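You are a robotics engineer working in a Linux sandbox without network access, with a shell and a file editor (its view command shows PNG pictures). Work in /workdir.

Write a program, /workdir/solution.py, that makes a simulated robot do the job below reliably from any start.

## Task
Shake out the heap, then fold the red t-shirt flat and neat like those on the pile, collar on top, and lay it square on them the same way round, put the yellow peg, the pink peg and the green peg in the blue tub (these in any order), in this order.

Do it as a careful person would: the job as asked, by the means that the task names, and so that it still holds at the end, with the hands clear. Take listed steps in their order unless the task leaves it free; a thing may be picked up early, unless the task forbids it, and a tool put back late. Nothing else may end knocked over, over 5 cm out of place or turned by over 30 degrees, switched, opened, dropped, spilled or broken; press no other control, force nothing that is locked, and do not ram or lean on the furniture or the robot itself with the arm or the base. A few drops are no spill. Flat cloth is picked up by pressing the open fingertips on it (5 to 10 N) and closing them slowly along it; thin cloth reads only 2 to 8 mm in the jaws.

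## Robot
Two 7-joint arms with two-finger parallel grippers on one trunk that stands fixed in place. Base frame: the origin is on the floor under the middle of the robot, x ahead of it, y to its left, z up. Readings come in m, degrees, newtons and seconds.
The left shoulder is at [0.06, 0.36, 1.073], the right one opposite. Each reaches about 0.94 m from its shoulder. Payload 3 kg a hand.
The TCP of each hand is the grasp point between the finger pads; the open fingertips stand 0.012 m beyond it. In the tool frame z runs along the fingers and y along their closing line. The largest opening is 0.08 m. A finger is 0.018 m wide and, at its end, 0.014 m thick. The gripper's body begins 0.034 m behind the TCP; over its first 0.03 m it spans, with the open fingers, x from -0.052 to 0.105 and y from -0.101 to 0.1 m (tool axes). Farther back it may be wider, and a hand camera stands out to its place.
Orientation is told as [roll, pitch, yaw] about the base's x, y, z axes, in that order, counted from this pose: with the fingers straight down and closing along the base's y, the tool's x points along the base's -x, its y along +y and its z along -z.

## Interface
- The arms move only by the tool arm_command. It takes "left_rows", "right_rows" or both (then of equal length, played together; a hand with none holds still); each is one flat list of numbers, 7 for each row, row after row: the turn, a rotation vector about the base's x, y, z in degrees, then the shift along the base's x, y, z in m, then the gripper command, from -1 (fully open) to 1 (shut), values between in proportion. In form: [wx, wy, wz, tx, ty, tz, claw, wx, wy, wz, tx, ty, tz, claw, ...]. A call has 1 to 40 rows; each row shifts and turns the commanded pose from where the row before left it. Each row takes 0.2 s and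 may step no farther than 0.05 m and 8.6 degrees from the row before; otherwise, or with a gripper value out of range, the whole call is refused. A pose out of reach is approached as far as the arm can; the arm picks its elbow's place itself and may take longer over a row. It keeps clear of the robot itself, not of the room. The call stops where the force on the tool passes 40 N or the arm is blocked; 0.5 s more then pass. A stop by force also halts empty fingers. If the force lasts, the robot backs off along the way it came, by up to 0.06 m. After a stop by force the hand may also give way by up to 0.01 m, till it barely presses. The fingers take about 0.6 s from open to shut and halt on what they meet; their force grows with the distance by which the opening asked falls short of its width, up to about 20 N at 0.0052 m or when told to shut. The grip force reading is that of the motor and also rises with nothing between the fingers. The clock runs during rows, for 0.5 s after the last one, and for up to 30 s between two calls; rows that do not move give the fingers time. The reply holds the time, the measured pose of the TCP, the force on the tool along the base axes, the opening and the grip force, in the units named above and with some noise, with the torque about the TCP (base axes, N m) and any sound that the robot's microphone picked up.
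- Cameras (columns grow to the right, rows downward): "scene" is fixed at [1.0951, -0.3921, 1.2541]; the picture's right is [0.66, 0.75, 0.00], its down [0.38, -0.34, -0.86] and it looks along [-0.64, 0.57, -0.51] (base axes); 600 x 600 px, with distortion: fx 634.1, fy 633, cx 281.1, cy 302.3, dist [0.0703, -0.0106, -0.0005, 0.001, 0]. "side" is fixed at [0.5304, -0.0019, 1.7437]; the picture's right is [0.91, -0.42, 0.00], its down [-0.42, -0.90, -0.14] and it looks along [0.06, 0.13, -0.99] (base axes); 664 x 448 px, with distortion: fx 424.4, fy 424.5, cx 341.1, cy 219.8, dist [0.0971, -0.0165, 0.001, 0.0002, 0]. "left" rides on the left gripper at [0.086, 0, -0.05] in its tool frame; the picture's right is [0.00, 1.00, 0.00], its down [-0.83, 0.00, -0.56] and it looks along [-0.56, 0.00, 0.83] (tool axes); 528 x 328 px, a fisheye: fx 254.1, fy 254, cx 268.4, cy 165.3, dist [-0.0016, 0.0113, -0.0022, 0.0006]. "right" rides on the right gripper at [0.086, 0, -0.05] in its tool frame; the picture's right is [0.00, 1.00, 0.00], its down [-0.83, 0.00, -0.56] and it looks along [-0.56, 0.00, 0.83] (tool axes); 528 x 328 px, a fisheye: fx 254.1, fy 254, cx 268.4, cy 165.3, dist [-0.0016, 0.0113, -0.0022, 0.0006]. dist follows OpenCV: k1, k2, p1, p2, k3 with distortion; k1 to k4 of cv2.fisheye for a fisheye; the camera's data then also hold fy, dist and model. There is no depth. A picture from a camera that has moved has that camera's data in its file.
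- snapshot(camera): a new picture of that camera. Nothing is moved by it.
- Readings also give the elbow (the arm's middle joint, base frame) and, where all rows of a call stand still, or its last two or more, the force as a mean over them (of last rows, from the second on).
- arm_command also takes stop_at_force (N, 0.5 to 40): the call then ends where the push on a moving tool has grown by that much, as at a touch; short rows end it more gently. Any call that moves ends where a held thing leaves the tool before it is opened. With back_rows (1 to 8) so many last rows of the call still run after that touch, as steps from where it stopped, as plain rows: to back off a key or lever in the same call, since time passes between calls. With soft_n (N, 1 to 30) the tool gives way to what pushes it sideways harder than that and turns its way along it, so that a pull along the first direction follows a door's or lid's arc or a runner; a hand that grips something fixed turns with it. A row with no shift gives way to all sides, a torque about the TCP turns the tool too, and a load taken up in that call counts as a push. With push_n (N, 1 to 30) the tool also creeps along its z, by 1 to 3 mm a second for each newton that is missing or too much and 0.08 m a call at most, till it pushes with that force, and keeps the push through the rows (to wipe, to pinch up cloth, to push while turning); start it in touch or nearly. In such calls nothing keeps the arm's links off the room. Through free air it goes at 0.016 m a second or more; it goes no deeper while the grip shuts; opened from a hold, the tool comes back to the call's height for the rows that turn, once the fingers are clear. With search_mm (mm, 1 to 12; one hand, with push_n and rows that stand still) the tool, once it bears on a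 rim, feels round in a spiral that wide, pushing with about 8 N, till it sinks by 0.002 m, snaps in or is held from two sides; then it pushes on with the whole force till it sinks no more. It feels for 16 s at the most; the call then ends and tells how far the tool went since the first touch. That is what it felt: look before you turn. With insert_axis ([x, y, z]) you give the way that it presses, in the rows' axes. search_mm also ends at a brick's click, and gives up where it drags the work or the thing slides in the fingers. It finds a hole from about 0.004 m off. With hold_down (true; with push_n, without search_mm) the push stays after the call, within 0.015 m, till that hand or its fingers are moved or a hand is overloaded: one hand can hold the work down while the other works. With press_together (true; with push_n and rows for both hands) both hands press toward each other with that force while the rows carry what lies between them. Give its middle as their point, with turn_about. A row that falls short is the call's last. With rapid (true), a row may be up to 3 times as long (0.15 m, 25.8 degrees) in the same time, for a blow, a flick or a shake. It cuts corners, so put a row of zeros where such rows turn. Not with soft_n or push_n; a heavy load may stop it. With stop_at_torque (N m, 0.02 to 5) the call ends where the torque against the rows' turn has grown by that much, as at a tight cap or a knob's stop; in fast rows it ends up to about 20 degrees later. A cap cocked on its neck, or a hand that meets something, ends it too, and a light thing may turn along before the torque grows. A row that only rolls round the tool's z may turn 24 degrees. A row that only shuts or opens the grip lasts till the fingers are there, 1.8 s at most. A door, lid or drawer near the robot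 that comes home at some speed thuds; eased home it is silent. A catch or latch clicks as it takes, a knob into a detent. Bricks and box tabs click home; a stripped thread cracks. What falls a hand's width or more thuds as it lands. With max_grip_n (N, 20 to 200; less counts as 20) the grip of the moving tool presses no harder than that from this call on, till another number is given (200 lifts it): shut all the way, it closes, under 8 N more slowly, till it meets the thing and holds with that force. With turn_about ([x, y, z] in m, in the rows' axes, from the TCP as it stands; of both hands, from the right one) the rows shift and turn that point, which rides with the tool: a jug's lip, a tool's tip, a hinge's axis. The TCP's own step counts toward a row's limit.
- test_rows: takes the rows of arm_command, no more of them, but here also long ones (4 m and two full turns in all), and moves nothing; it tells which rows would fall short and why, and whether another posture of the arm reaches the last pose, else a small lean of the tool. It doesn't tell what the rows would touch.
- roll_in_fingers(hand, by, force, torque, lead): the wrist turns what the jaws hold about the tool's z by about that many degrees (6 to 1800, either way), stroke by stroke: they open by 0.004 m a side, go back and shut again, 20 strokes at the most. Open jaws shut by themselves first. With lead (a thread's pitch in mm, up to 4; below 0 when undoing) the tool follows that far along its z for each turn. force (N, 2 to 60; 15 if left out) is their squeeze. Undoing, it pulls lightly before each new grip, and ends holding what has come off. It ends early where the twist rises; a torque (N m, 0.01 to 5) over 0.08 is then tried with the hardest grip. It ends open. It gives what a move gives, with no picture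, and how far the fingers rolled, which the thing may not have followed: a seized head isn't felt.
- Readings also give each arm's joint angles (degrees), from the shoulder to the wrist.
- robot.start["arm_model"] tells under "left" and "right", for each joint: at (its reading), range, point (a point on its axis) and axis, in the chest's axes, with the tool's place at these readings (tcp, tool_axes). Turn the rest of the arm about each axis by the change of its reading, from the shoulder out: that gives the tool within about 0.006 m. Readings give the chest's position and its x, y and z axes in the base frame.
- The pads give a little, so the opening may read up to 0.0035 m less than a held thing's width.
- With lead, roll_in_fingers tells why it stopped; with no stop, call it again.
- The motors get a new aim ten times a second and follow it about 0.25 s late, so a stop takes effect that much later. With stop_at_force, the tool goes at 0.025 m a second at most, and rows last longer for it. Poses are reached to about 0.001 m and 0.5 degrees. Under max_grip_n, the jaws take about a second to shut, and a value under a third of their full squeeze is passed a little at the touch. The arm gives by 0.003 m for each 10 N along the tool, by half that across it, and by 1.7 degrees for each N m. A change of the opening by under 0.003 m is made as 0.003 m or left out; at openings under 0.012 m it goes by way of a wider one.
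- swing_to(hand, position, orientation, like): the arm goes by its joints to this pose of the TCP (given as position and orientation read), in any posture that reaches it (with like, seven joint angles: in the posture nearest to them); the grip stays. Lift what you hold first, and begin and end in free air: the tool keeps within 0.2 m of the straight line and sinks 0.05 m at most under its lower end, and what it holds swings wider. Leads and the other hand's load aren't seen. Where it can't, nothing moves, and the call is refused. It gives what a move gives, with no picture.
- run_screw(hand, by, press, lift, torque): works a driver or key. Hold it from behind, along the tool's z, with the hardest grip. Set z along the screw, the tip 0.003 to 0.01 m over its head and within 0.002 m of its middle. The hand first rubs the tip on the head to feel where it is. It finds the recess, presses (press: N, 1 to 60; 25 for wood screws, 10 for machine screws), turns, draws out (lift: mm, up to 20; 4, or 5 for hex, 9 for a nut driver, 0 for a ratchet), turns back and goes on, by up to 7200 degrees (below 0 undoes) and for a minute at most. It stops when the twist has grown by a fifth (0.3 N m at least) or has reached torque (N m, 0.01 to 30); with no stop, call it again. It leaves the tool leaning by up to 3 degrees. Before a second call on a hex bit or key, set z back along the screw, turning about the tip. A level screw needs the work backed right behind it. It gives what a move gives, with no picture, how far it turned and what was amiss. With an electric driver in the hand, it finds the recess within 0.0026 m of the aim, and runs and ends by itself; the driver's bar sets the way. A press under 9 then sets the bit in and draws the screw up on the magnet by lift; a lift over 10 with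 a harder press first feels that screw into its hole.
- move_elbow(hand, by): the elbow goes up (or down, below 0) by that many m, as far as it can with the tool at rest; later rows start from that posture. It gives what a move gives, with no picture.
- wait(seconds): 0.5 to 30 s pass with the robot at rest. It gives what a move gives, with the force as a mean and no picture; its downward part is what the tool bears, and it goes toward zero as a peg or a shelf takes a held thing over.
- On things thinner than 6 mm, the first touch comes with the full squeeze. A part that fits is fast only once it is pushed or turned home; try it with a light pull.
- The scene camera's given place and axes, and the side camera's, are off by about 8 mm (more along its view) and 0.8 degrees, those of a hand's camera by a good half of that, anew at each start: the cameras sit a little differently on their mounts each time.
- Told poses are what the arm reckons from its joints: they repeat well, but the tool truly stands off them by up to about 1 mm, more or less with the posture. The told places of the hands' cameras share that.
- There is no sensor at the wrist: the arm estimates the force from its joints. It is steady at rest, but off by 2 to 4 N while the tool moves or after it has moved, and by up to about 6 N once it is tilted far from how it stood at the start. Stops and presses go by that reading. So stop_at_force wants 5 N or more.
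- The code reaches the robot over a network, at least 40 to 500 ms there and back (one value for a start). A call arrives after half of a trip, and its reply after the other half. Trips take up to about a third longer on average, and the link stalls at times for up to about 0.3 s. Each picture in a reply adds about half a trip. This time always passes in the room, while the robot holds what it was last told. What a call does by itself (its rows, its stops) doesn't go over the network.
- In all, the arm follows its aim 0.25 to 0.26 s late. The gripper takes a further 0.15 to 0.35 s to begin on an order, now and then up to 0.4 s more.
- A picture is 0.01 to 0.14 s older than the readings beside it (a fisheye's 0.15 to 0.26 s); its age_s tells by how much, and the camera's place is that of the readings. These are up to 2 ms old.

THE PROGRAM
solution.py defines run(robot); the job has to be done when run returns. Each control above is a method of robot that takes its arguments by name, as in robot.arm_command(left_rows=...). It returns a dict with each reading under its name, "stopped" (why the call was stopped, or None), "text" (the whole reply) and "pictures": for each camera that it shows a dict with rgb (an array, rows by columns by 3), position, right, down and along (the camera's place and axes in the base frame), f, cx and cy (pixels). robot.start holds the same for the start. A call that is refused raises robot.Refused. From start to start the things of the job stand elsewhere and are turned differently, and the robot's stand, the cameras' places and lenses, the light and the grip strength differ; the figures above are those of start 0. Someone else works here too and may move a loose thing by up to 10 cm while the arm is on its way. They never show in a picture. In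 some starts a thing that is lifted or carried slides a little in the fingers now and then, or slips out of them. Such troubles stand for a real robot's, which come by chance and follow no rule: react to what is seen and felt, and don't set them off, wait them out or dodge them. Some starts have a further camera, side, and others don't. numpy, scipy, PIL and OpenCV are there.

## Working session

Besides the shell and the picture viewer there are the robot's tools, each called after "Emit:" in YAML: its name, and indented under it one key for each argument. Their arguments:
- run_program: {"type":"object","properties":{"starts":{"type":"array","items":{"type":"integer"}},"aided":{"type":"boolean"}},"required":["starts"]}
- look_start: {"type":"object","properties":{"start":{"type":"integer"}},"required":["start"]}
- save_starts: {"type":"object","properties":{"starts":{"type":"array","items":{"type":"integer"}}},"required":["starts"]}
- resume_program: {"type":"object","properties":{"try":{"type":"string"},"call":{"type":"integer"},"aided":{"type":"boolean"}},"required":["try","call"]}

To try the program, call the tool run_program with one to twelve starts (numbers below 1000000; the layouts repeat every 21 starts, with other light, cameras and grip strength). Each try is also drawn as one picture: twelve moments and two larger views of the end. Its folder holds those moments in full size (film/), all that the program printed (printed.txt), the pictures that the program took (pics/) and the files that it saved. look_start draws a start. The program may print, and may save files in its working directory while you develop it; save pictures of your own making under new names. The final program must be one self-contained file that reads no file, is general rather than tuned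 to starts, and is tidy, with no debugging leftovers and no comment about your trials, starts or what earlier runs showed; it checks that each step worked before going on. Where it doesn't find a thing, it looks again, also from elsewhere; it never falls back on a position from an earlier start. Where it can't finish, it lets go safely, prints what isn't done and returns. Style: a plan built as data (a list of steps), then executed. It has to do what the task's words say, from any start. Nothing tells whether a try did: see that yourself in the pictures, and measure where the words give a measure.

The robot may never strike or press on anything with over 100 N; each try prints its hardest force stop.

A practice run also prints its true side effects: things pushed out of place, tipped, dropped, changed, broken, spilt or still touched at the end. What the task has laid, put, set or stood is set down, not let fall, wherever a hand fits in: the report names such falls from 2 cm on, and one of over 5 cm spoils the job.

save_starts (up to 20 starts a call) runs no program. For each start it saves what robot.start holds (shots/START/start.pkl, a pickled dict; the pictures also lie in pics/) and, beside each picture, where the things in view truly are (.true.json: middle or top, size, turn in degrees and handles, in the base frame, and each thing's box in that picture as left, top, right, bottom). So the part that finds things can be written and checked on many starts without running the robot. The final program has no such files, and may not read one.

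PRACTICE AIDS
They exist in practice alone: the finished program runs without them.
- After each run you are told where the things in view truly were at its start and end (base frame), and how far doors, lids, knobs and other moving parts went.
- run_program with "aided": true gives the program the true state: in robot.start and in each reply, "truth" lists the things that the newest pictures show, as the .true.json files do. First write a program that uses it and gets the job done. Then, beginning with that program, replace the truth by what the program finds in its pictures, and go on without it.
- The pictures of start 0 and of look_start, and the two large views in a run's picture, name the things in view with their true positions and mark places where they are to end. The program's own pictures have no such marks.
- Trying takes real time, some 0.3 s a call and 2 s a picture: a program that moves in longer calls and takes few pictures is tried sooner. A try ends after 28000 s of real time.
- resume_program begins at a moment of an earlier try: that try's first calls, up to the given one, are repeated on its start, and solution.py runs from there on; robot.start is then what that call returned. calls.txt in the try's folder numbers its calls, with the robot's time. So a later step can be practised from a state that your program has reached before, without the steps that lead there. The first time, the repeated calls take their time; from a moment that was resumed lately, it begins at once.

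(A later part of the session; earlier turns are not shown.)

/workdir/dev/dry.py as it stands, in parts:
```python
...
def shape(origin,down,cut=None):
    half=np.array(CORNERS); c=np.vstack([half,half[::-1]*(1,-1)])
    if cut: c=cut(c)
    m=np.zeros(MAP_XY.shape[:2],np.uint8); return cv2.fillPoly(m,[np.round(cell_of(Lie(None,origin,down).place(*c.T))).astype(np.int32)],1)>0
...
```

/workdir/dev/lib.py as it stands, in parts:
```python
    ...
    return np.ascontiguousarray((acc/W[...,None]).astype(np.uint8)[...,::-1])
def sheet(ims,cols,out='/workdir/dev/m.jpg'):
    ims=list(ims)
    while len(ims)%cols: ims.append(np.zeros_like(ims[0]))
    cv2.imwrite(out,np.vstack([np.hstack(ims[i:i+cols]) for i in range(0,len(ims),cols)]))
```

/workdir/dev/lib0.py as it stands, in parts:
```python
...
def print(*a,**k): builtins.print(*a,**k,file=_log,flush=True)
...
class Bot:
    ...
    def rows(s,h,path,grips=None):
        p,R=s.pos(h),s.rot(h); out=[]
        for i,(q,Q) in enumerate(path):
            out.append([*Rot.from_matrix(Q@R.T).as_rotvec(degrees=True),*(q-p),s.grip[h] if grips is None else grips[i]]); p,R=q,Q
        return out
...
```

```bash
cd /workdir && cat src/h_pegs.py; grep -v '^  PART' runs/047_start63/log.txt | cut -c1-220 | sed -n 1,140p
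```

```text
# ---------------------------------------------------------------------- pegs

# Where each peg goes: how far aside of the tub's middle, and how much higher than it lay on the table.
PEGS = {"yellow": (0.019, 0.007), "pink": (-0.019, 0.007), "green": (0.0, 0.02)}
PEG_HEIGHT = 0.018
PEG_GAP = 0.04                   # the jaws' opening on the way down to a peg


def nearest_hand(station, xy):
    return min(HANDS, key=lambda h: np.linalg.norm(xy - station.arms.shoulder(h)[:2]))


def tub_in(station, views):
    """Middle and heading of the tub's long side, or None; charts it."""
    blue = footprint(views, station.top + 0.002, station.top + TUB_HEIGHT,
                     lambda view: ndimage.binary_fill_holes(view.colour("blue")))
    mask = largest(opened(blue, 0.025))
    if not 0.75 < area(mask) / TUB_SIZE.prod() < 1.25:
        return None
    centre, angle, size = rectangle(mask, 0.0)
    note('TUB', centre, angle, size, truth('blue tub', station))  #dev
    station.chart("tub", mask, TUB_HEIGHT)
    return centre, angle if size[0] > size[1] else angle + 90


def peg_in(station, views, colour):
    """The map of this peg, or None."""
    z = station.top + 0.6 * PEG_HEIGHT
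    cloth = grown(opened(common_part(views, z, lambda view: shirt_pixels(view) | view.colour("green")), 0.022), 0.025)
    mask = common_part(views, z, lambda view: view.colour(colour)) & (MAP_XY[..., 0] > station.edge - 0.03)
    found = [m for m in pieces(grown(mask, 0.004)) if 0.0008 < area(m) < 0.006 and cloth[m].mean() < 0.6]
    return max((m for m in found if 0.04 < rectangle(m, 0.0)[2].max() < 0.13), key=area, default=None)


def pegs_in(station, views, colours):
    """The map of those of these pegs that show."""
    pegs = [peg_in(station, views, colour) for colour in colours]
    return np.any([np.zeros(MAP_XY.shape[:2], bool), *(peg for peg in pegs if peg is not None)], axis=0)


def look_for(station, hand, finder, what, near, yaw=None, height=0.33):
    """Look at a place, then from other sides of it, till the finder gives something."""
    for *shift, higher in ((0, 0, 0), (0, 0.12, 0.1), (0, -0.15, 0.1), (0.1, 0, 0.1)):
        found = finder(station.look_over(hand, np.add(near, shift), -90 * SIDE[hand] if yaw is None else yaw, height + higher))
        if found is not None:
            return found
    raise Trouble(f"the {what} is not to be seen")


def peg_grasp(station, hand, peg):
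    """The pose and the opening that take a peg across its middle, or as near to that as its neighbours allow."""
    centre, axis, _ = rectangle(peg, long_axis(peg))
    room = signed_distance((station.heights > 0) & ~grown(peg, 0.004))
    options = []
    for along in (0.0, -0.01, 0.01, -0.02, 0.02, -0.028, 0.028):
        xy = centre + along * towards(axis)
        for cost, p in station.grasp_poses(hand, xy, station.top + TIP + 0.005, axis, 60, 16):
            askew = abs(wrap(p[3] - axis, period=180)) / 45
            gap = PEG_GAP + 0.02 * askew ** 2
            fingers = xy + np.outer((-1, 1), towards(p[3] + 90)) * (gap / 2 + 0.007)
            crowding = max(0.0, 0.016 - sample(room, fingers).min())
            options.append((cost + (30 + 60 * askew) * abs(along) + 200 * crowding + askew ** 2, p, gap))
    if not options:
        raise Trouble("no hand fits round the peg")
    return min(options, key=lambda option: option[0])[1:]


def pick_peg(station, hand, colour, peg):
    """Take the peg, aiming again from close above it; returns the pose and how far off its middle that is."""
    arms, top = station.arms, station.top
    station.chart("pegs", pegs_in(station, station.views, set(PEGS) - {colour}), PEG_HEIGHT)
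    p, gap = peg_grasp(station, hand, peg)
    for _ in range(3):
        arms.move({hand: at_height(p, top + 0.14)}, rest=1)
        station.views = [station.view(hand)]
        dump('hover', station)  #dev
        peg = peg_in(station, station.views, colour)
        if peg is None:
            raise Trouble("it has gone from where it lay")
        aimed, (p, gap) = p, peg_grasp(station, hand, peg)
        if np.linalg.norm(p[:2] - aimed[:2]) < 0.015:
            break
    arms.move({hand: [at_height(p, top + 0.11), shifted(p, dz=0.025)]}, gaps={hand: gap}, speed=0.12)
    if arms.feel(hand, p) > 0.006:
        raise Trouble("the fingers met something on the way down")
    arms.jaws({hand: 0.0})
    if arms.opening(hand) < 0.006:
        raise Trouble("the fingers closed on nothing")
    return p, (p[:2] - rectangle(peg, 0.0)[0]) @ towards(p[3])


def peg_release(station, hand, grasp, off_middle, tub, spot):
    """The pose that sets the held peg down in the tub: across it, unless the pile keeps the hand too high that way."""
    arms, (centre, angle) = station.arms, tub

    def lowest(yaw, aside, rise):
        p = pose(centre + aside * towards(yaw + 90) + off_middle * towards(yaw), grasp[2] + rise, yaw,
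                 turn(yaw - grasp[3])[:2, :2] @ grasp[4:])
        while not station.clears(p):
            p[2] += 0.002
        return p

    yaws = arms.unwound(hand, centre, wrap(angle + 90, -90 * SIDE[hand], 180) + SIDE[hand] * np.arange(0, 91, 15))
    yaw = min(yaws, key=lambda yaw: max(lowest(yaw, *other)[2] for other in PEGS.values())
              + (not arms.reaches(hand, lowest(yaw, *spot))))
    return lowest(yaw, *spot)


def lower_peg(station, hand, grasp, p):
    """Carry the held peg from the pose of its grasp to that of its release."""
    arms, top = station.arms, station.top
    way = [at_height(grasp, top + 0.09), at_height(p, top + 0.09), at_height(p, top + 0.073)]
    arms.move({hand: way}, speed=0.12)
    if arms.opening(hand) < 0.006:
        raise Trouble("it slipped out of the fingers")
    if arms.feel(hand, p) > 0.028:
        arms.move({hand: [way[1], way[0], shifted(grasp, dz=0.004)]}, speed=0.1)
        raise Trouble("it met the tub's rim")
    arms.jaws({hand: arms.opening(hand) + 0.009})


def shows_in_tub(station, tub, colour):
    inside = (np.abs((MAP_XY - tub[0]) @ turn(tub[1])[:2, :2]) < TUB_SIZE / 2 - 0.004).all(axis=-1)
    return area(inside & common_part(station.views, station.top + 0.025, lambda view: view.colour(colour))) > 0.0001


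def put_peg(station, colour):
    arms = station.arms
    tub = np.array([station.edge + 0.12, station.lane[1] + 0.08]), 0.0
    hand = nearest_hand(station, tub[0])
    arms.move({OTHER[hand]: station.aside(OTHER[hand]), hand: at_height(arms.pose(hand), station.top + 0.33)},
              gaps={hand: FULL_GAP})
    for _ in range(7):
        tub = look_for(station, hand, lambda views: tub_in(station, views), "tub", tub[0] + (0.0, 0.05))
        peg = peg_in(station, station.views, colour)
        if shows_in_tub(station, tub, colour) and (peg is None or np.linalg.norm(middle(peg) - tub[0]) < 0.05):
            return
        if peg is None:
            peg = look_for(station, hand, lambda views: peg_in(station, views, colour), colour + " peg", tub[0] + (0.0, 0.15))
        note('PEG', colour, rectangle(peg, long_axis(peg)), truth(colour + ' peg', station))  #dev
        if np.linalg.norm(middle(peg) - tub[0]) < 0.045:
            return
        try:
            grasp, off_middle = pick_peg(station, hand, colour, peg)
            lower_peg(station, hand, grasp, peg_release(station, hand, grasp, off_middle, tub, PEGS[colour]))
        except Trouble as trouble:
            print(f"The {colour} peg needs another go: {trouble}")
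            arms.jaws({hand: min(arms.opening(hand) + 0.012, FULL_GAP)})
        arms.move({hand: at_height(arms.pose(hand), station.top + 0.12)})
        arms.gap[hand] = FULL_GAP
    raise Trouble(f"the {colour} peg is not in the tub")
STEP find the table and the heap 0.0
  #1 t=2.5 w=1  L[0.42 0.22 1.2 ][0 0 0]F[0.1 0.5 0.3] 80.0mm 0.0N E[-0.05  0.34  1.38] J[  0 -33  16 130   9  82  13] R[ 0.42 -0.22  1.2 ][0 0 0]F[ 0.  -0.2  0.7] 80.0mm 0.1N E[-0.03 -0.4   1.39] J[ 22 -31  -1 130   0  
DUMP v01_first call 3 
TABLE 0.0 0.5130000000000002 -0.10750459679537655
  #4 t=6.3 w=7  L[0.543 0.163 1.18 ][0 0 0]F[0.4 1.1 0. ] 80.0mm 0.1N E[0.09 0.33 1.4 ] J[ -1  -8  22 111   3  76  20] R[ 0.543 -0.378  1.18 ][0 0 0]F[-0.9  0.8  0.2] 80.0mm 0.1N E[ 0.06 -0.38  1.4 ] J[ 15 -15 -15 118  -
DUMP v02_lane call 6 area 0.0262
LANE [-0.368  0.084] 0.4520000000000004
  #7 t=11.7 w=12  R[ 0.544 -0.241  0.777][ 0  0 90]F[-0.6 -0.1  0.9] 19.7mm 0.1N E[ 0.26 -0.28  1.32] J[ 24  26  -8 136  12  19 -84]  
  #8 t=15.8 w=15 {'stop_at_force': 6} R[ 0.545 -0.242  0.752][ 0  0 90]F[0.1 0.9 0.4] 19.7mm 0.0N E[ 0.28 -0.28  1.31] J[ 22  30  -7 134  12  16 -85] stopped in row 16 (right hand): the force on the tool changed by as mu
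TOP 0.7404
  #9 t=17.5 w=16  R[ 0.543 -0.242  0.898][ 0  0 90]F[-0.1 -0.1 -0.4] 19.7mm 0.0N E[ 0.18 -0.32  1.38] J[ 26   8 -12 138   3  34 -78]  
STEP shake out the heap 17.5
  #10 t=20.9 w=18  L[0.542 0.127 1.181][0 0 0]F[ 0.1  0.6 -0.5] 80.0mm 0.0N E[0.1  0.33 1.4 ] J[  1  -5  24 108   2  77  24] R[ 0.543 -0.413  1.181][0 0 0]F[-0.9 -0.8  0.6] 79.8mm 0.1N E[ 0.06 -0.39  1.4 ] J[ 15 -14 -19 
DUMP v03_lane call 12 area 0.0264
LANE [-0.368  0.082] 0.4500000000000004
  #13 t=24.9 w=23  L[0.543 0.217 1.12 ][  0   0 -60]F[-1.  -0.7 -0.1] 80.0mm 0.1N E[0.08 0.34 1.4 ] J[  1 -10  14 122   3  68 -46]  
TAKE right [ 0.759 -0.02   0.752 86.482  0.     0.   ] -93.51758307274142
  #14 t=29.2 w=28  R[ 0.758 -0.02   0.764][ 0  0 86]F[-0.2 -0.4  2.4] 59.8mm 0.1N E[ 0.35 -0.22  1.12] J[ 25  68   2  56  -2  56 -60]  
  #15 t=31.1 w=36 {'stop_at_force': 6} R[ 0.759 -0.02   0.756][ 0  0 86]F[-1.1  1.1  7.2] 59.9mm 0.8N E[ 0.35 -0.22  1.11] J[ 25  69   2  55  -2  56 -60]  
  #16 t=33.8 w=50 {'push_n': 7.0} R[ 0.759 -0.02   0.756][ 0  0 86]F[-1.3  0.8  6.6] 4.7mm 39.9N E[ 0.35 -0.22  1.11] J[ 25  69   2  54  -2  56 -60]  
  #17 t=39.6 w=101  L[0.544 0.217 1.12 ][  0   0 -60]F[-0.1  0.4 -0.5] 80.0mm 0.0N E[0.09 0.34 1.4 ] J[  1 -10  14 122   3  68 -46] R[ 0.653 -0.045  1.356][ 21   2 -66]F[ 0.   0.2 -0.6] 4.2mm 40.6N E[ 0.19 -0.28  1.36] J
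  #18 t=43.0 w=129 {'rapid': True} R[ 0.653 -0.044  1.357][ 21   2 -66]F[ 0.1  0.5 -0.1] 4.2mm 39.9N E[ 0.19 -0.28  1.36] J[ 42  15 -18  64   6  81  92]  
  #19 t=47.2 w=161  R[ 0.622 -0.413  0.9  ][  0   0 -90]F[0.2 0.1 0.1] 4.1mm 40.3N E[ 0.23 -0.33  1.35] J[ 24  19 -30 124  15  40  75]  
  #20 t=49.3 w=176  L[0.673 0.057 1.17 ][  0   0 -90]F[-0.9 -0.6 -0.5] 80.0mm 0.1N E[0.26 0.29 1.32] J[ 11  26  21  70  -9  85 -59]  
DUMP v04_look call 21 area 0.0621
TAKE left [  0.603  -0.097   0.752 -71.041   0.      0.   ] -71.04074612777062
  #22 t=53.4 w=206  L[ 0.604 -0.097  0.765][  0   0 -71]F[-1.1  0.1  0.6] 60.0mm 0.0N E[0.32 0.2  1.19] J[ 28  54  15  84 -17  44 -22]  
  #23 t=55.9 w=225 {'stop_at_force': 6} L[ 0.604 -0.097  0.754][  0   0 -71]F[-1.1  1.9  3. ] 60.0mm 0.1N E[0.32 0.2  1.19] J[ 29  55  14  84 -17  43 -22] stopped in row 6 (left hand): the force on the tool changed by as
  #24 t=59.9 w=255 {'push_n': 7.0} L[ 0.604 -0.097  0.754][  0   0 -71]F[-0.4  1.2  7.4] 4.9mm 40.0N E[0.32 0.2  1.19] J[ 29  55  14  84 -17  43 -21]  
  #25 t=61.3 w=273  R[ 0.633 -0.313  0.816][  0   0 -90]F[-0.3 -0.3  0.2] 4.1mm 39.3N E[ 0.28 -0.28  1.31] J[ 28  31 -22 121  21  32  80]  
  #26 t=62.8 w=290  R[ 0.633 -0.312  0.816][  0   0 -90]F[-0.2 -0.2 -0.2] 40.1mm 0.1N E[ 0.28 -0.28  1.31] J[ 28  31 -22 121  21  32  81]  
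  #27 t=64.4 w=314  R[ 0.633 -0.313  0.916][  0   0 -90]F[-1.4  0.3  0.2] 40.1mm 0.2N E[ 0.22 -0.3   1.35] J[ 32  18 -28 121  12  43  86]  
  #28 t=71.6 w=381  L[ 0.652 -0.241  1.355][  45  -36 -106]F[-0.8  2.7 -0.1] 4.7mm 39.8N E[0.25 0.2  1.28] J[ 33  36  23  50 -19  41 -37] R[ 0.544 -0.503  1.12 ][ 0  0 60]F[-0.7  0.   1.5] 40.1mm 0.1N E[ 0.08 -0.4   1.4 
  #29 t=75.1 w=404 {'rapid': True} L[ 0.652 -0.241  1.356][  46  -36 -106]F[ 0.   2.4 -0.3] 4.6mm 40.4N E[0.25 0.2  1.28] J[ 33  36  23  50 -19  40 -37]  
  #30 t=79.3 w=434  L[0.623 0.126 0.901][  0   0 -90]F[ 0.3 -0.4  0.3] 4.6mm 40.3N E[0.26 0.32 1.33] J[  4  24  19 114 -11  44 -60]  
  #31 t=82.1 w=457  R[ 0.673 -0.343  1.171][ 0  0 90]F[-0.2 -0.5  0.3] 80.0mm 0.0N E[ 0.19 -0.34  1.37] J[ 28  10 -29  92   5  79 -92]  
DUMP v05_look call 32 area 0.0741
TAKE right [ 0.632 -0.213  0.752 69.596  0.     0.   ] 69.59622717855997
  #33 t=86.2 w=491  R[ 0.632 -0.213  0.765][ 0  0 70]F[-0.6 -0.5  1.8] 60.0mm 0.0N E[ 0.29 -0.24  1.27] J[ 33  39 -17 115  22  30 -70]  
  #34 t=88.2 w=508 {'stop_at_force': 6} R[ 0.632 -0.214  0.754][ 0  0 69]F[-1.2  0.4  3.4] 60.0mm 0.5N E[ 0.3  -0.24  1.26] J[ 32  40 -16 115  23  28 -70]  
  #35 t=91.4 w=538 {'push_n': 7.0} R[ 0.632 -0.213  0.753][ 0 -1 70]F[-1.8 -0.3  6.6] 3.7mm 40.2N E[ 0.3  -0.24  1.27] J[ 31  40 -16 115  23  27 -71]  
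  #36 t=95.4 w=572  L[0.633 0.033 1.199][ 11  -6 -91]F[-0.3  0.9 -1.6] 4.6mm 40.4N E[0.19 0.31 1.37] J[  7  11  25  91  -5  67 -57] R[ 0.632 -0.317  1.196][-13  -1  90]F[-0.7 -0.8  0.5] 3.5mm 39.3N E[ 0.11 -0.37  1.4 ] J
  #37 t=99.1 w=602 {'stop_at_force': 5} L[0.633 0.093 1.2  ][ 11  -6 -91]F[-1.3 -2.6  0.2] 4.6mm 40.3N E[0.16 0.32 1.38] J[  3   5  23  98  -1  65 -64] R[ 0.633 -0.377  1.196][-13  -1  90]F[-0.4  2.8  0.7] 3.5mm 40.3N E[
  #38 t=101.0 w=615  L[0.633 0.078 1.199][ 12  -6 -91]F[-0.2  0.6 -0.5] 4.6mm 39.5N E[0.17 0.32 1.38] J[  4   6  23  96  -3  65 -62] R[ 0.633 -0.364  1.201][-13   0  90]F[0.5 0.5 0.6] 3.5mm 39.8N E[ 0.11 -0.38  1.4 ] J[ 
  #39 t=103.0 w=632 {'rapid': True} L[0.634 0.079 1.199][ 12  -6 -90]F[ 0.5  1.  -0.1] 4.6mm 40.0N E[0.17 0.32 1.38] J[  5   6  23  96  -3  65 -62] R[ 0.633 -0.364  1.201][-13   0  90]F[ 0.   2.2 -0.5] 3.5mm 40.0N E[ 0.1
HANG 0.4407 None
  #40 t=108.2 w=674  L[0.796 0.025 0.82 ][  4  -2 -82]F[-0.7 -0.7 -0.4] 4.6mm 39.5N E[0.36 0.24 1.12] J[ 17  68  15  50 -17  59 -52] R[ 0.849 -0.352  0.861][ 0  0 98]F[-0.1 -0.5  0.6] 3.5mm 40.2N E[ 0.38 -0.33  1.15] J[ 
  #41 t=109.7 w=686  L[0.796 0.025 0.82 ][  4  -2 -82]F[-0.2 -0.8  0. ] 40.6mm 0.0N E[0.36 0.24 1.12] J[ 17  68  15  49 -17  59 -52]  
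  #42 t=111.3 w=697  L[0.796 0.025 0.919][  4  -2 -82]F[-1.   0.2 -0.5] 40.6mm 0.1N E[0.35 0.25 1.16] J[ 17  60  16  49 -15  67 -52]  
  #43 t=113.6 w=714  L[0.673 0.058 1.171][  0   0 -90]F[-1.2  0.1  0.5] 80.0mm 0.0N E[0.26 0.29 1.32] J[ 10  26  22  70  -9  86 -59]  
DUMP v06_look call 44 area 0.1179
END left 0.020589716470442998
END right 0.02132402210930879
STEP lay a shoulder of the shirt bare 113.6
TAKE left [   0.794    0.042    0.752 -126.373   13.895   12.121] -96.37341845796934
  #45 t=118.3 w=750  L[0.794 0.042 0.765][   4   18 -126]F[ 0.5 -0.2  0.8] 50.0mm 0.2N E[0.36 0.23 1.1 ] J[ 20  71  12  53 -36  54 -83]  
  #46 t=120.5 w=767 {'stop_at_force': 6} L[0.793 0.043 0.757][   4   18 -126]F[-0.5 -0.9  0.4] 50.0mm 0.2N E[0.36 0.23 1.1 ] J[ 20  71  12  54 -36  52 -82] stopped in row 6 (left hand): the force on the tool changed by a
  #47 t=124.5 w=797 {'push_n': 7.0} L[0.795 0.043 0.756][   5   18 -125]F[-0.1 -0.2  6.2] 5.3mm 40.3N E[0.36 0.23 1.1 ] J[ 20  72  12  53 -36  52 -82]  
  #48 t=126.1 w=810  L[0.794 0.043 0.796][   2    0 -120]F[-1.5 -0.5  0. ] 5.3mm 39.9N E[0.37 0.26 1.1 ] J[ 13  72  22  46 -23  62 -90]  
  #49 t=127.5 w=823  R[ 0.849 -0.352  0.861][ 0  0 98]F[ 0.1 -0.3  0.5] 39.5mm 0.0N E[ 0.38 -0.33  1.15] J[  11   64  -20   52   20   67 -104]  
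  #50 t=129.2 w=836  R[ 0.849 -0.352  0.961][ 0  0 98]F[-0.4 -0.7  0.1] 39.5mm 0.1N E[ 0.37 -0.34  1.18] J[  10   58  -20   47   17   78 -103]  
TAKE right [  0.59   -0.316   0.752  77.971  -3.751 -17.605] 407.9711349830953
  #51 t=132.3 w=861  R[ 0.59  -0.317  0.764][ 0 18 78]F[-0.8  0.1  1.3] 39.5mm 0.0N E[ 0.28 -0.23  1.28] J[ 41  38 -31 124   4  31 -67]  
ELBOW right [ 0.021 -0.1    0.015] [40.8, 37.7, -30.9, 124.2, 4.2, 30.6, -67.4]
  #52 t=133.8 w=872 {'hand': 'right', 'by': 0.015301442123166087} L[0.795 0.043 0.797][   2    0 -120]F[ 0.1 -0.7 -0.7] 5.3mm 40.0N E[0.37 0.26 1.1 ] J[ 13  72  22  47 -23  62 -90] R[ 0.59  -0.316  0.765][ 0 18 78]F[-0.3
  #53 t=135.9 w=888 {'stop_at_force': 6} R[ 0.591 -0.315  0.757][ 0 18 78]F[-0.7 -0.9  1. ] 39.5mm 0.1N E[ 0.29 -0.26  1.28] J[ 30  36 -21 124  -9  30 -58] stopped in row 6 (right hand): the force on the tool changed by 
  #54 t=138.2 w=909 {'push_n': 7.0} R[ 0.591 -0.316  0.756][ 0 18 78]F[-0.1 -0.8  8.6] 2.8mm 40.5N E[ 0.29 -0.26  1.28] J[ 29  36 -21 124  -9  30 -58]  
  #55 t=142.2 w=937  L[0.632 0.054 1.199][  13    0 -120]F[-0.6  0.5 -1. ] 5.3mm 39.9N E[0.18 0.32 1.37] J[ -2   9  33  93  -6  66 -88] R[ 0.632 -0.341  1.196][-11   6 120]F[-0.6  0.1  0.1] 2.8mm 40.4N E[ 0.11 -0.37  1.4
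  #56 t=145.9 w=961 {'stop_at_force': 5} L[0.632 0.115 1.201][  13    0 -120]F[-0.6 -3.  -0.9] 5.3mm 39.8N E[0.15 0.33 1.39] J[ -7   3  30 100  -1  65 -96] R[ 0.632 -0.403  1.196][-11   6 120]F[0.5 3.5 0.9] 2.8mm 40.0N E
  #57 t=147.7 w=974  L[0.633 0.102 1.199][  13    1 -120]F[ 0.   0.4 -1. ] 5.3mm 40.6N E[0.16 0.33 1.38] J[ -6   4  31  98  -3  65 -94] R[ 0.633 -0.388  1.2  ][-11   7 119]F[0.6 1.2 0.4] 2.8mm 40.0N E[ 0.11 -0.38  1.4 ] 
  #58 t=149.8 w=988 {'rapid': True} L[0.634 0.102 1.2  ][  13    1 -120]F[-0.4 -0.8 -1. ] 5.3mm 39.6N E[0.16 0.33 1.38] J[ -5   4  30  98  -2  65 -94] R[ 0.633 -0.387  1.201][-11   7 119]F[ 0.5  1.5 -0.3] 2.8mm 40.0N E[ 
HANG 0.4876999999999999 None
  #59 t=156.0 w=1029  L[0.459 0.053 0.78 ][   0    0 -100]F[-0.4 -1.2  0.8] 5.3mm 40.1N E[0.26 0.28 1.32] J[ 15  28  19 134 -25  21 -44] R[ 0.617 -0.387  0.868][  0   0 140]F[0.5 0.1 0.5] 2.8mm 40.2N E[ 0.24 -0.33  1.34]
  #60 t=157.4 w=1042  L[0.459 0.053 0.78 ][   0    0 -100]F[-0.7 -0.5  0.8] 40.3mm 0.1N E[0.26 0.28 1.32] J[ 15  28  19 134 -25  21 -44]  
  #61 t=159.1 w=1051  L[0.459 0.053 0.88 ][   0    0 -100]F[-0.3  0.1  0.1] 40.3mm 0.0N E[0.19 0.3  1.37] J[  7  12  29 137 -11  32 -54]  
  #62 t=161.8 w=1065  L[0.672 0.057 1.17 ][  0   0 -90]F[-0.9  0.6 -0.2] 80.0mm 0.1N E[0.26 0.29 1.32] J[  8  27  26  69 -11  87 -58]  
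DUMP v07_look call 63 area 0.0927
STEP spread the shirt out 161.8
TAKE shoulder [   0.71    -0.1      0.752 -113.094    3.679   -1.569]
  #64 t=166.2 w=1093  L[ 0.71  -0.101  0.765][   4    0 -113]F[0.  0.1 0.6] 40.0mm 0.1N E[0.34 0.2  1.09] J[ 25  73  21  50 -24  56 -69]  
  #65 t=168.6 w=1106 {'stop_at_force': 6} L[ 0.71  -0.1    0.757][   4    0 -113]F[0.  0.3 1.9] 40.0mm 0.3N E[0.34 0.2  1.09] J[ 25  74  20  49 -24  56 -69] stopped in row 6 (left hand): the force on the tool changed by 
  #66 t=170.8 w=1119 {'push_n': 7.0} L[ 0.711 -0.101  0.755][   4    0 -113]F[-0.7  0.6  5.5] 3.4mm 40.2N E[0.34 0.2  1.09] J[ 25  74  20  49 -25  56 -69]  
  #67 t=174.4 w=1143  L[0.632 0.009 1.257][ 13  -8 -91]F[ 0.2  0.4 -3. ] 3.4mm 40.1N E[0.19 0.3  1.37] J[  8  12  27  81  -6  72 -55] R[ 0.633 -0.294  1.26 ][-15   6 119]F[-0.5  1.1  0.7] 2.8mm 40.2N E[ 0.1  -0.36  1.4 ]
  #68 t=177.4 w=1159 {'stop_at_force': 5} L[0.632 0.05  1.257][ 14  -8 -91]F[-1.5 -2.7 -1.1] 3.4mm 39.7N E[0.17 0.31 1.38] J[  5   8  26  87  -3  70 -60] R[ 0.633 -0.335  1.26 ][-15   6 119]F[0.6 4.6 1.3] 2.8mm 40.7N E[ 
  #69 t=178.4 w=1165  L[0.634 0.044 1.26 ][ 14  -8 -91]F[-1.9 -1.9 -0.5] 3.4mm 39.9N E[0.18 0.31 1.37] J[  6   9  26  85  -4  71 -59] R[ 0.633 -0.33   1.261][-14   7 119]F[-0.1  3.2  1.2] 2.8mm 40.4N E[ 0.1  -0.37  1.4 ]
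  #70 t=180.4 w=1176 {'rapid': True} L[0.633 0.044 1.261][ 14  -8 -91]F[-0.8 -1.7 -0.7] 3.4mm 39.5N E[0.18 0.31 1.38] J[  6   8  25  86  -4  71 -59] R[ 0.633 -0.329  1.26 ][-14   7 119]F[0.  2.6 0. ] 2.8mm 39.6N E[ 0.1  
HANG 0.372 None
LAY -0.1309999999999994 0.372 [-0.368  0.082]
  #71 t=186.7 w=1218  L[0.859 0.053 0.785][ 25   0 -90]F[-1.2 -2.5  0.5] 3.2mm 39.9N E[0.37 0.25 1.08] J[ 19  74   6  48 -25  36 -53] R[ 0.859 -0.317  0.802][  0  20 120]F[-1.4  3.   0.8] 2.8mm 40.0N E[ 0.37 -0.29  1.13]
  #72 t=188.2 w=1229  L[0.859 0.056 0.784][ 26   0 -90]F[-1.7  0.4 -0.4] 40.2mm 0.1N E[0.37 0.25 1.08] J[ 18  74   6  49 -25  35 -53] R[ 0.859 -0.318  0.801][  0  20 120]F[-0.4  0.6  1.3] 39.7mm 0.0N E[ 0.37 -0.28  1.13]
  #73 t=189.8 w=1231  L[0.859 0.056 0.884][ 26   0 -90]F[ 0.   0.4 -1. ] 40.2mm 0.0N E[0.36 0.26 1.15] J[ 18  61   8  58 -24  39 -54] R[ 0.859 -0.318  0.901][  0  20 120]F[0.6 0.4 0.8] 39.7mm 0.0N E[ 0.36 -0.29  1.18] J[
  #74 t=192.7 w=1233  L[0.673 0.056 1.171][  0   0 -90]F[ 0.8  0.4 -0.7] 80.0mm 0.1N E[0.26 0.29 1.33] J[ 13  25  18  70  -8  86 -60] R[ 0.673 -0.344  1.171][ 0  0 90]F[-0.7 -0.3  0.3] 79.7mm 0.1N E[ 0.19 -0.34  1.37] J[
DUMP v08_look call 76 area 0.1248
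STEP smooth it with its chest up 192.7
FLAT 0.002812 0.3971331673275306 -91.8695218066638 [0.129 0.08 ]
STEP fold its sides under 192.7
FLAT 0.002812 0.3971331673275306 -91.8695218066638 [0.129 0.08 ]
FLAT 0.002812 0.3971331673275306 -91.8695218066638 [0.129 0.08 ]
FOLD {'left': (array([  0.672,   0.074,   0.752, -91.87 ,   0.783,  23.987]), np.float64(-91.8695218066638)), 'right': (array([  0.66 ,  -0.287,   0.752, -76.87 ,   0.   ,   0.   ]), np.float64(88.1304781933362))} [ 0.69
  #77 t=201.6 w=1244  L[0.672 0.075 0.765][  0  24 -92]F[-1.1 -2.1 -0.2] 45.0mm 0.1N E[0.34 0.23 1.19] J[ 22  54  10  81 -34  62 -42] R[ 0.66  -0.287  0.765][  0   0 -77]F[0.1 0.6 1.1] 44.8mm 0.1N E[ 0.3  -0.23  1.25] J[
ELBOW right [ 0.018 -0.102  0.02 ] [37.5, 44.4, -30.2, 110.7, 37.5, 35.5, 59.6]
  #78 t=203.0 w=1255 {'hand': 'right', 'by': 0.020224824685520337} L[0.672 0.075 0.765][  0  24 -92]F[-0.7 -2.8  0. ] 45.0mm 0.0N E[0.34 0.23 1.19] J[ 22  54  10  81 -34  62 -42] R[ 0.66  -0.287  0.764][  0   0 -77]F[ 0.
  #79 t=205.0 w=1268 {'stop_at_force': 6} L[0.672 0.074 0.757][  0  24 -92]F[-1.  -2.2  2.2] 45.0mm 0.0N E[0.34 0.23 1.19] J[ 22  55  10  81 -34  61 -42] R[ 0.66  -0.287  0.756][  0   0 -77]F[ 0.4 -0.6  1.2] 44.8mm 0.1N 
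  #80 t=208.3 w=1296 {'push_n': 9.0} L[0.673 0.076 0.757][  0  24 -92]F[-1.3 -3.1  9.1] 3.7mm 40.1N E[0.34 0.23 1.19] J[ 22  55  10  81 -34  60 -42] R[ 0.661 -0.287  0.755][  0   0 -77]F[-0.1  0.5  9. ] 3.1mm 40.0N E[ 0.
  #81 t=211.7 w=1322  L[0.632 0.029 1.206][ 12  -6 -91]F[-0.4 -0.5 -0.8] 3.6mm 39.7N E[0.19 0.31 1.37] J[ 10  11  22  90  -5  67 -57] R[ 0.631 -0.315  1.207][ 13  -3 -76]F[-0.5  1.3  0. ] 3.0mm 39.9N E[ 0.11 -0.37  1.4 ]
  #82 t=214.4 w=1338 {'stop_at_force': 5} L[0.631 0.064 1.206][ 12  -6 -91]F[-1.1 -2.8  1. ] 3.6mm 40.3N E[0.17 0.32 1.38] J[  8   7  21  94  -2  66 -61] R[ 0.632 -0.35   1.206][ 13  -2 -76]F[ 0.3  2.1 -0.4] 3.0mm 39.8N 
  #83 t=215.5 w=1345  L[0.634 0.058 1.211][ 12  -6 -90]F[ 0.2 -1.3  0.1] 3.6mm 39.4N E[0.17 0.31 1.38] J[  8   8  21  92  -4  67 -60] R[ 0.633 -0.345  1.21 ][ 13  -3 -75]F[-0.4  1.2 -0.3] 3.0mm 40.0N E[ 0.11 -0.38  1.4 ]
  #84 t=217.6 w=1359 {'rapid': True} L[0.634 0.059 1.211][ 12  -6 -90]F[-1.  -1.1 -1.2] 3.6mm 39.9N E[0.17 0.31 1.38] J[  8   8  21  92  -3  67 -60] R[ 0.633 -0.344  1.21 ][ 13  -3 -75]F[0.3 2.2 0.7] 3.0mm 40.3N E[ 0.11 
HANG 0.4014 None
  #85 t=224.9 w=1410  L[0.726 0.085 0.769][   0    0 -115]F[-1.2 -1.7  0.8] 3.5mm 39.7N E[0.36 0.28 1.19] J[ 11  55  14  81 -17  45 -83] R[ 0.551 -0.277  0.771][  0   0 -86]F[-0.1  1.5  1.2] 3.0mm 39.9N E[ 0.26 -0.28  1.
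  #86 t=226.3 w=1421  L[0.726 0.085 0.768][   0    0 -115]F[-0.6 -0.4 -0.3] 40.6mm 0.0N E[0.36 0.28 1.19] J[ 11  56  14  81 -17  46 -84] R[ 0.551 -0.277  0.771][  0   0 -85]F[-0.8  0.7  1.3] 40.0mm 0.0N E[ 0.26 -0.28  1.
  #87 t=227.9 w=1429  L[0.726 0.085 0.867][   0    0 -115]F[-0.2  0.   0.3] 40.6mm 0.0N E[0.33 0.29 1.24] J[  9  45  17  83 -15  54 -84] R[ 0.55  -0.278  0.871][  0   0 -85]F[0.2 1.1 0.3] 40.0mm 0.1N E[ 0.2  -0.31  1.37]
  #88 t=233.4 w=1433  L[0.673 0.056 1.171][  0   0 -90]F[0.5 0.3 0. ] 80.0mm 0.0N E[0.25 0.29 1.33] J[ 14  25  18  70  -8  85 -60] R[ 0.674 -0.343  1.171][ 0  0 90]F[-0.3 -0.2  1.3] 80.0mm 0.0N E[ 0.19 -0.35  1.37] J[ 14
DUMP v09_look call 90 area 0.0720
STEP fold it in half 233.4
SHAPE [ 0.7   -0.117] 62.241458892822266 [0.432 0.177] fill 0.916 print [ 0.005 -0.003] 0.0033
SHAPE [ 0.7   -0.117] 62.241458892822266 [0.432 0.177] fill 0.916 print [ 0.005 -0.003] 0.0033
PACKET PLACE [ 0.651 -0.203]
ASTRIDE {'left': array([  0.65 ,  -0.111,   0.758, -27.759,  19.468, -10.246]), 'right': array([  0.734,  -0.155,   0.758, 152.241, -17.698,   9.315])} 0.0080380340110848
  #91 t=238.6 w=1441  L[ 0.583 -0.097  0.959][  0 -22 -27]F[-1.2  1.   0.3] 70.0mm 0.1N E[0.22 0.24 1.33] J[ 34  24   8 109 -18  26  28] R[ 0.721 -0.168  0.959][  0 -20 153]F[-1.6 -0.7  1.9] 70.0mm 0.1N E[ 0.32 -0.3   1.
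  #92 t=241.1 w=1448  L[ 0.65  -0.112  0.771][  0 -22 -28]F[-1.4  1.1  0. ] 70.0mm 0.2N E[0.3  0.18 1.19] J[ 36  54   2  89 -20  16  28] R[ 0.734 -0.156  0.77 ][  0 -20 152]F[-0.5 -0.6  1.9] 70.0mm 0.1N E[ 0.37 -0.28  1.
  #93 t=243.2 w=1464 {'stop_at_force': 6} L[ 0.65  -0.111  0.759][  0 -22 -28]F[-1.6  0.4  1.5] 70.0mm 0.2N E[0.31 0.18 1.18] J[ 36  56   2  88 -20  15  28] R[ 0.734 -0.157  0.759][  0 -20 152]F[-0.5 -0.6  4.5] 70.0mm 0.
  #94 t=249.8 w=1531 {'push_n': 11} L[ 0.652 -0.113  0.758][  0 -22 -28]F[-1.   0.6 11.4] 7.1mm 17.6N E[0.31 0.18 1.18] J[ 36  56   2  87 -20  15  27] R[ 0.734 -0.155  0.758][  0 -20 152]F[-1.7  0.8 11.9] 7.2mm 21.1N E[ 
  #95 t=255.9 w=1590  L[ 0.718 -0.116  1.028][  0 -18 -90]F[-0.3  0.7 -1.8] 6.6mm 16.1N E[0.33 0.23 1.2 ] J[ 19  53  27  51  -7  69 -54] R[ 0.717 -0.213  1.029][  0 -16  90]F[-0.6  1.2 -0.1] 7.1mm 19.4N E[ 0.25 -0.32  1.
  #97 t=262.1 w=1658  L[ 0.571 -0.156  0.771][  0 -16 -90]F[0.2 1.1 1. ] 6.6mm 16.1N E[0.32 0.21 1.19] J[ 24  55  23  90 -12  28 -44] R[ 0.571 -0.25   0.772][  0 -16  90]F[0.7 0.2 1.9] 7.1mm 20.0N E[ 0.28 -0.31  1.31] J[
  #98 t=263.7 w=1673  L[ 0.57  -0.156  0.77 ][  0 -16 -90]F[ 0.   1.7 -0.3] 39.6mm 0.0N E[0.32 0.21 1.19] J[ 24  55  23  90 -12  28 -44] R[ 0.571 -0.25   0.772][  0 -16  90]F[0.2 0.5 1.6] 40.0mm 0.1N E[ 0.28 -0.31  1.31]
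  #99 t=265.4 w=1685  L[ 0.57  -0.156  0.87 ][  0 -16 -90]F[-0.4  1.9 -0.6] 39.6mm 0.0N E[0.3  0.23 1.25] J[ 21  44  27  94 -10  36 -44] R[ 0.57 -0.25  0.87][  0 -16  90]F[-0.1  0.3 -0.5] 40.1mm 0.0N E[ 0.22 -0.33  1.36]
  #100 t=268.2 w=1688  L[0.673 0.057 1.171][  0   0 -90]F[-1.   0.4 -0.1] 79.6mm 0.0N E[0.26 0.29 1.32] J[  9  26  24  70 -11  86 -58] R[ 0.674 -0.343  1.171][ 0  0 90]F[0.6 0.7 1. ] 80.0mm 0.0N E[ 0.19 -0.35  1.37] J[ 1
DUMP v11_look call 102 area 0.0440
STEP bring the pile within reach 268.2
SHAPE [ 0.656 -0.207] 1.8476102352142334 [0.235 0.196] fill 0.907 print [ 0.002 -0.01 ] 0.0028
OUT [0.004 0.004 0.004]
  #103 t=271.5 w=1693  R[ 0.543 -0.503  1.12 ][ 0  0 60]F[ 1.7 -0.8  1. ] 80.0mm 0.2N E[ 0.08 -0.38  1.4 ] J[  3 -10 -18 122  -3  67 -74]  
  #104 t=275.0 w=1697  L[0.548 0.152 1.161][0 0 0]F[-0.1 -0.8  0.5] 79.6mm 0.1N E[0.1  0.33 1.39] J[  5  -6  17 112   2  74  22]  
DUMP v12_over call 105 
TUB [0.65  0.185] 32.00538635253906 [0.136 0.12 ] None
  #106 t=278.6 w=1700  L[0.749 0.202 1.12 ][0 0 0]F[-0.7  0.3 -0.7] 79.6mm 0.1N E[0.29 0.33 1.31] J[ 4 30 13 70 -6 81 16]  
DUMP v13_over call 107 
PILE [0.897 0.177 4.764] None None
SERIES [0.773 0.01  0.   ] [np.float64(0.25587540999369845)] 0.24851804559669863
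```

```bash
cd /workdir && cat dev/seq.py; ls runs/047_start63/*.jpg | xargs -n1 basename | tr '\n' ' '
```

```text
"""seq.py cols  run_dir:first-last ... : zoomed looks with the pinches that follow each"""
exec(open('/workdir/dev/lib.py').read())
import sys
K=0.00135; HH,WW=330,400
def zoom(f,marks=(),text=''):
    st=station_of(f); z=st.top+0.008; c=np.array([st.edge+0.195,np.mean(st.lane)])
    g=np.stack(np.meshgrid((HH/2-np.arange(HH))*K+c[0],(WW/2-np.arange(WW))*K+c[1],indexing='ij'),-1)
    acc=np.zeros((HH,WW,3)); W=np.zeros((HH,WW))+1e-12
    for v in st.views:
        uv=v.pixel(np.dstack([g,np.full((HH,WW),z)])).astype(np.float32)
        w=cv2.remap(v.clear.astype(np.float32),uv,None,cv2.INTER_LINEAR)+1e-4
        w=w/(np.linalg.norm(g-v.position[:2],axis=2)**2+0.05)**6
        acc+=cv2.remap(v.picture['rgb'],uv,None,cv2.INTER_CUBIC)*w[...,None]; W+=w
    im=(acc/W[...,None])[...,::-1]
    im=np.clip(im+2.2*(cv2.GaussianBlur(im,(0,0),1.2)-cv2.GaussianBlur(im,(0,0),9)),0,255).astype(np.uint8).copy()
    px=lambda p: tuple(int(x) for x in ((HH/2,WW/2)-(np.array(p[:2])-c)/K)[::-1])
    if st.own is not None:
        for k,p in enumerate(st.own): cv2.circle(im,px(p),4,(255,255,0) if k<2 else (0,255,0),1)
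    for h,xy,yaw in marks:
        xy=(turn(-st.arms.frame)@xy)[:2]; d=towards(yaw-st.arms.frame+90)*0.02; cv2.line(im,px(xy-d),px(xy+d),(255,255,255) if h=='L' else (0,0,0),2)
    cv2.putText(im,f.split('/')[-2][4:]+'/'+f.split('/')[-1][:3]+' '+text,(3,13),0,0.45,(0,255,255),1); return im
def events(d):
    out=[]; step=''; pend=''
    for l in open(d+'/log.txt'):
        if l.startswith('STEP'): step=l.split()[1]
        if l.startswith('HANG'): pend+=' H%.2f'%float(l.split()[1])
        if l.startswith('DUMP'): out.append([d+'/'+l.split()[1]+'.pkl',[],step+pend,step,bool(pend)]); pend=''
        if "'push_n'" in l and out:
            for h,a,b in re.findall(r' ([LR])\[([^]]*)\]\[([^]]*)\]',l): out[-1][1].append((h,np.array(a.split(),float),float(b.split()[2])))
    return out
if __name__=='__main__':
    ims=[]
    for a in sys.argv[2:]:
        d,r=a.split(':'); lo,hi=map(int,r.split('-')) if '-' in r else (int(r),int(r))
        ims+=[zoom(*e[:3]) for e in events('/workdir/runs/'+d.replace('_','_start')) if lo<=int(e[0].split('/')[-1][1:].split('_')[0])<=hi]
    sheet(ims,int(sys.argv[1]))
v01_first.jpg v02_lane.jpg v03_lane.jpg v04_look.jpg v05_look.jpg v06_look.jpg v07_look.jpg v08_look.jpg v09_look.jpg v10_hang.jpg v11_look.jpg v12_over.jpg v13_over.jpg v14_over.jpg v15_over.jpg v16_look.jpg v17_hang.jpg v18_over.jpg v19_stacked.jpg v20_look.jpg v21_hang.jpg v22_over.jpg v23_stacked.jpg v24_look.jpg v25_over.jpg v26_over.jpg v27_over.jpg v28_over.jpg v29_over.jpg v30_over.jpg v31_over.jpg v32_over.jpg v33_over.jpg v34_over.jpg v35_over.jpg v36_over.jpg v37_lane.jpg v38_look.jpg v39_look.jpg v40_look.jpg v41_look.jpg v42_look.jpg v43_look.jpg v44_look.jpg v45_look.jpg v46_look.jpg v47_look.jpg v48_lane.jpg v49_look.jpg v50_look.jpg v51_look.jpg v52_look.jpg v53_look.jpg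 v54_look.jpg v55_look.jpg v56_end.jpg 
```

```bash
cd /workdir && grep -v '^  #\|^ELBOW' runs/047_start63/log.txt | sed -n '/^SERIES/,$p' | cut -c1-170 | awk '!/^DUMP|^TUB/' | head -120; python3 - <<'E'
import cv2,numpy as np
fs=['v16_look','v17_hang','v18_over','v19_stacked','v21_hang','v22_over','v23_stacked','v11_look']
ims=[cv2.imread(f'runs/047_start63/{f}.jpg') for f in fs]
print([i.shape for i in ims])
H=330
ims=[cv2.resize(i,(int(i.shape[1]*H/i.shape[0]),H)) for i in ims]
W=2000; rows=[];cur=[]
for i,f in zip(ims,fs):
    cv2.putText(i,f,(5,15),0,0.5,(0,255,255),1)
    if sum(c.shape[1] for c in cur)+i.shape[1]>W: rows.append(cur);cur=[]
    cur.append(i[:,:W])
rows.append(cur)
out=np.vstack([np.hstack(r+[np.zeros((H,W-sum(c.shape[1] for c in r),3),np.uint8)]) for r in rows])
cv2.imwrite('dev/m.jpg',out)
E
```

```text
SERIES [0.773 0.01  0.   ] [np.float64(0.25587540999369845)] 0.24851804559669863
DRAG [[0.897 0.177 4.764]
 [0.87  0.09  2.382]
 [0.763 0.003 0.   ]] 0.0040046624
PILE [0.764 0.006 1.245] None None
STEP lay the shirt on the pile 314.8
SHAPE [ 0.656 -0.205] 0.0 [0.232 0.198] fill 0.911 print [ 0.002 -0.011] 0.0028
OUT [0.008 0.002 0.004]
SHAPE [ 0.656 -0.205] 0.0 [0.232 0.198] fill 0.911 print [ 0.002 -0.011] 0.0028
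OUT [0.008 0.002 0.004]
ASTRIDE {'left': array([  0.558,  -0.157,   0.758, -90.   ,   4.   , -16.   ]), 'right': array([ 0.558, -0.253,  0.758, 90.   ,  4.   , 16.   ])} 0.010760058766094246
STACKED [0.764 0.006 1.245] None None
SHAPE [0.768 0.012] -0.9710235595703125 [0.219 0.202] fill 0.864 print [ 0.025 -0.013] 0.0035
OUT [0.019 0.005 0.002]
SETBACK lay the shirt on the pile the shirt has lost its shape
SHAPE [0.76  0.006] 1.023030161857605 [0.217 0.195] fill 0.886 print [ 0.022 -0.009] 0.0029
OUT [0.015 0.005 0.002]
STEP lay the shirt on the pile 370.9
SHAPE [0.76  0.006] 1.023030161857605 [0.217 0.195] fill 0.886 print [ 0.022 -0.009] 0.0029
OUT [0.015 0.005 0.002]
SHAPE [0.76  0.006] 1.023030161857605 [0.217 0.195] fill 0.886 print [ 0.022 -0.009] 0.0029
OUT [0.015 0.005 0.002]
ASTRIDE {'left': array([  0.669,   0.052,   0.8  , -88.977,   4.285, -15.926]), 'right': array([ 0.671, -0.043,  0.8  , 91.023,  3.714, 16.069])} 0.010760058766094246
STACKED [0.764 0.006 1.245] None None
SHAPE [0.773 0.003] 0.0 [0.202 0.202] fill 0.885 print [ 0.029 -0.012] 0.0037
SETBACK lay the shirt on the pile the shirt has lost its shape
SHAPE [ 0.767 -0.001] 0.0 [0.198 0.198] fill 0.906 print [ 0.024 -0.009] 0.0029
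STEP shake out the heap 421.6
PILE [0.765 0.006 0.   ] None None
SLIDE left 0 [ 0.64  -0.024  0.758  0.    22.     0.   ] [ 0.701 -0.026  0.758  0.936 21.997  0.359] goal [0.825 0.006 0.936]
PILE [ 0.827  0.002 -1.637] None None
SLIDE right 90 [ 0.786 -0.102  0.758 88.363  0.628 21.991] [ 0.779  0.057  0.758 66.527  8.763 20.179] goal [  0.855   0.138 -23.473]
PILE [  0.856   0.133 -21.801] None None
SLIDE left 90 [   0.782    0.049    0.758 -111.801    8.171   20.426] [   0.793    0.09     0.758 -114.921    9.27    19.952] goal [  0.872   0.169 -24.921]
PILE [  0.87    0.163 -22.521] None None
SLIDE left 90 [   0.794    0.081    0.758 -112.521    8.426   20.322] [   0.8      0.101    0.758 -114.08     8.976   20.085] goal [  0.878   0.181 -24.08 ]
PILE [  0.875   0.178 -22.521] None None
SLIDE left -90 [   0.837    0.307    0.759 -112.521   -2.884  -22.62 ] [  0.803   0.276   0.759 -99.263   2.381 -22.679] goal [ 0.87   0.158 -9.263]
PILE [  0.87    0.157 -10.305] None None
LANE [-0.366  0.064] 0.4300000000000004
TAKE right [  0.699  -0.31    0.752 -76.895   4.081 -17.531] 133.10546129515578
TAKE left [  0.575  -0.156   0.752 -97.72    0.     -0.   ] -97.7204456251365
TAKE right [ 0.628 -0.208  0.752 89.228  0.     0.   ] 89.22803287064377
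HANG 0.41289999999999993 None
TAKE left [   0.712   -0.174    0.752 -195.963   23.075   -6.601] -0.9633196030057481
TAKE right [  0.643  -0.274   0.752 -86.403   0.      0.   ] 93.5971563894488
HANG 0.4567 None
  PART sleeve -1 0.55 [ 0.809 -0.068] -70 of [ 0.767 -0.077] -60
TAKE left [   0.654   -0.237    0.752 -197.993   22.826   -7.414] 12.006569538857105
TAKE right [  0.63   -0.285   0.752  51.533 -14.93  -18.791] 51.53295385882549
HANG 0.5214 None
  PART hem -1 0.94 [ 1.012 -0.141] 197 of [ 1.014 -0.157] 194
  PART hem 1 0.4 [ 1.011 -0.103] 198 of [ 1.014 -0.157] 194
  PART sleeve 1 0.93 [ 0.685 -0.359] 49 of [ 0.683 -0.362] 49
TAKE left [  0.589  -0.123   0.752 -40.638   0.      0.   ] -40.63815695433376
HANG 0.47919999999999996 None
  PART hem -1 0.95 [ 0.967 -0.124] 176 of [ 0.972 -0.1  ] 179
  PART hem 1 0.97 [ 0.969 -0.088] 181 of [ 0.972 -0.1  ] 179
STEP lay a shoulder of the shirt bare 836.8
  PART hem -1 0.95 [ 0.967 -0.124] 176 of [ 0.972 -0.1  ] 179
  PART hem 1 0.97 [ 0.969 -0.088] 181 of [ 0.972 -0.1  ] 179
  PART hem -1 0.95 [ 0.967 -0.124] 176 of [ 0.972 -0.1  ] 179
  PART hem 1 0.97 [ 0.969 -0.088] 181 of [ 0.972 -0.1  ] 179
TAKE right [ 0.573 -0.232  0.752 39.253  0.     0.   ] 399.25282179061594
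HANG 0.5275 None
STEP spread the shirt out 873.1
  PART sleeve 1 0.93 [ 0.653 -0.044] -114 of [ 0.653 -0.043] -114
  PART shoulder 1 0.91 [ 0.651 -0.04 ] -115 of [ 0.653 -0.043] -114
  PART sleeve 1 0.93 [ 0.653 -0.044] -114 of [ 0.653 -0.043] -114
  PART shoulder 1 0.91 [ 0.651 -0.04 ] -115 of [ 0.653 -0.043] -114
SETBACK spread the shirt out the left hand can't get at the shoulder
STEP shake out the heap 895.5
LANE [-0.37   0.062] 0.4320000000000004
TAKE right [ 0.622 -0.185  0.752 42.205  0.     0.   ] 42.2052129875618
TAKE left [   0.618   -0.276    0.752 -219.332   18.564  -15.212] -99.33199812308463
TAKE right [ 0.589 -0.223  0.752 75.696  0.     0.   ] 75.69583049555645
HANG 0.43420000000000003 None
  PART sleeve -1 0.67 [ 0.738 -0.031] -48 of [ 0.716 -0.079] -47
TAKE left [   0.656   -0.251    0.752 -206.321   17.965  -17.812] 3.679308461438197
TAKE right [ 0.578 -0.266  0.752 78.61   0.     0.   ] 78.60991286081384
HANG 0.4729 None
  PART hem -1 0.93 [ 0.997 -0.114] 201 of [ 0.996 -0.09 ] 204
  PART hem 1 0.44 [ 0.967 -0.033] 208 of [ 0.996 -0.09 ] 204
  PART sleeve 1 0.92 [ 0.689 -0.357] 54 of [ 0.68 -0.36] 50
TAKE left [  0.576  -0.128   0.752 -35.909   0.      0.   ] -35.90857042736546
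HANG 0.4544 None
  PART hem -1 0.92 [ 0.957 -0.172] 171 of [ 0.966 -0.145] 175
  PART hem 1 0.98 [ 0.966 -0.129] 177 of [ 0.966 -0.145] 175
STEP lay a shoulder of the shirt bare 1094.0
  PART hem -1 0.92 [ 0.957 -0.172] 171 of [ 0.966 -0.145] 175
  PART hem 1 0.98 [ 0.966 -0.129] 177 of [ 0.966 -0.145] 175
  PART hem -1 0.92 [ 0.957 -0.172] 171 of [ 0.966 -0.145] 175
  PART hem 1 0.98 [ 0.966 -0.129] 177 of [ 0.966 -0.145] 175
TAKE right [ 0.555 -0.248  0.752 35.218  0.     0.   ] 395.21755272484336
HANG 0.5175 None
STEP spread the shirt out 1128.6
  PART sleeve 1 0.94 [ 0.661 -0.034] -117 of [ 0.656 -0.038] -114
  PART shoulder 1 0.89 [ 0.658 -0.032] -116 of [ 0.656 -0.038] -114
  PART sleeve 1 0.94 [ 0.661 -0.034] -117 of [ 0.656 -0.038] -114
  PART shoulder 1 0.89 [ 0.658 -0.032] -116 of [ 0.656 -0.038] -114
SETBACK spread the shirt out the left hand can't get at the shoulder
[(350, 530, 3), (600, 600, 3), (350, 530, 3), (600, 600, 3), (600, 600, 3), (350, 530, 3), (600, 600, 3), (350, 530, 3)]
```

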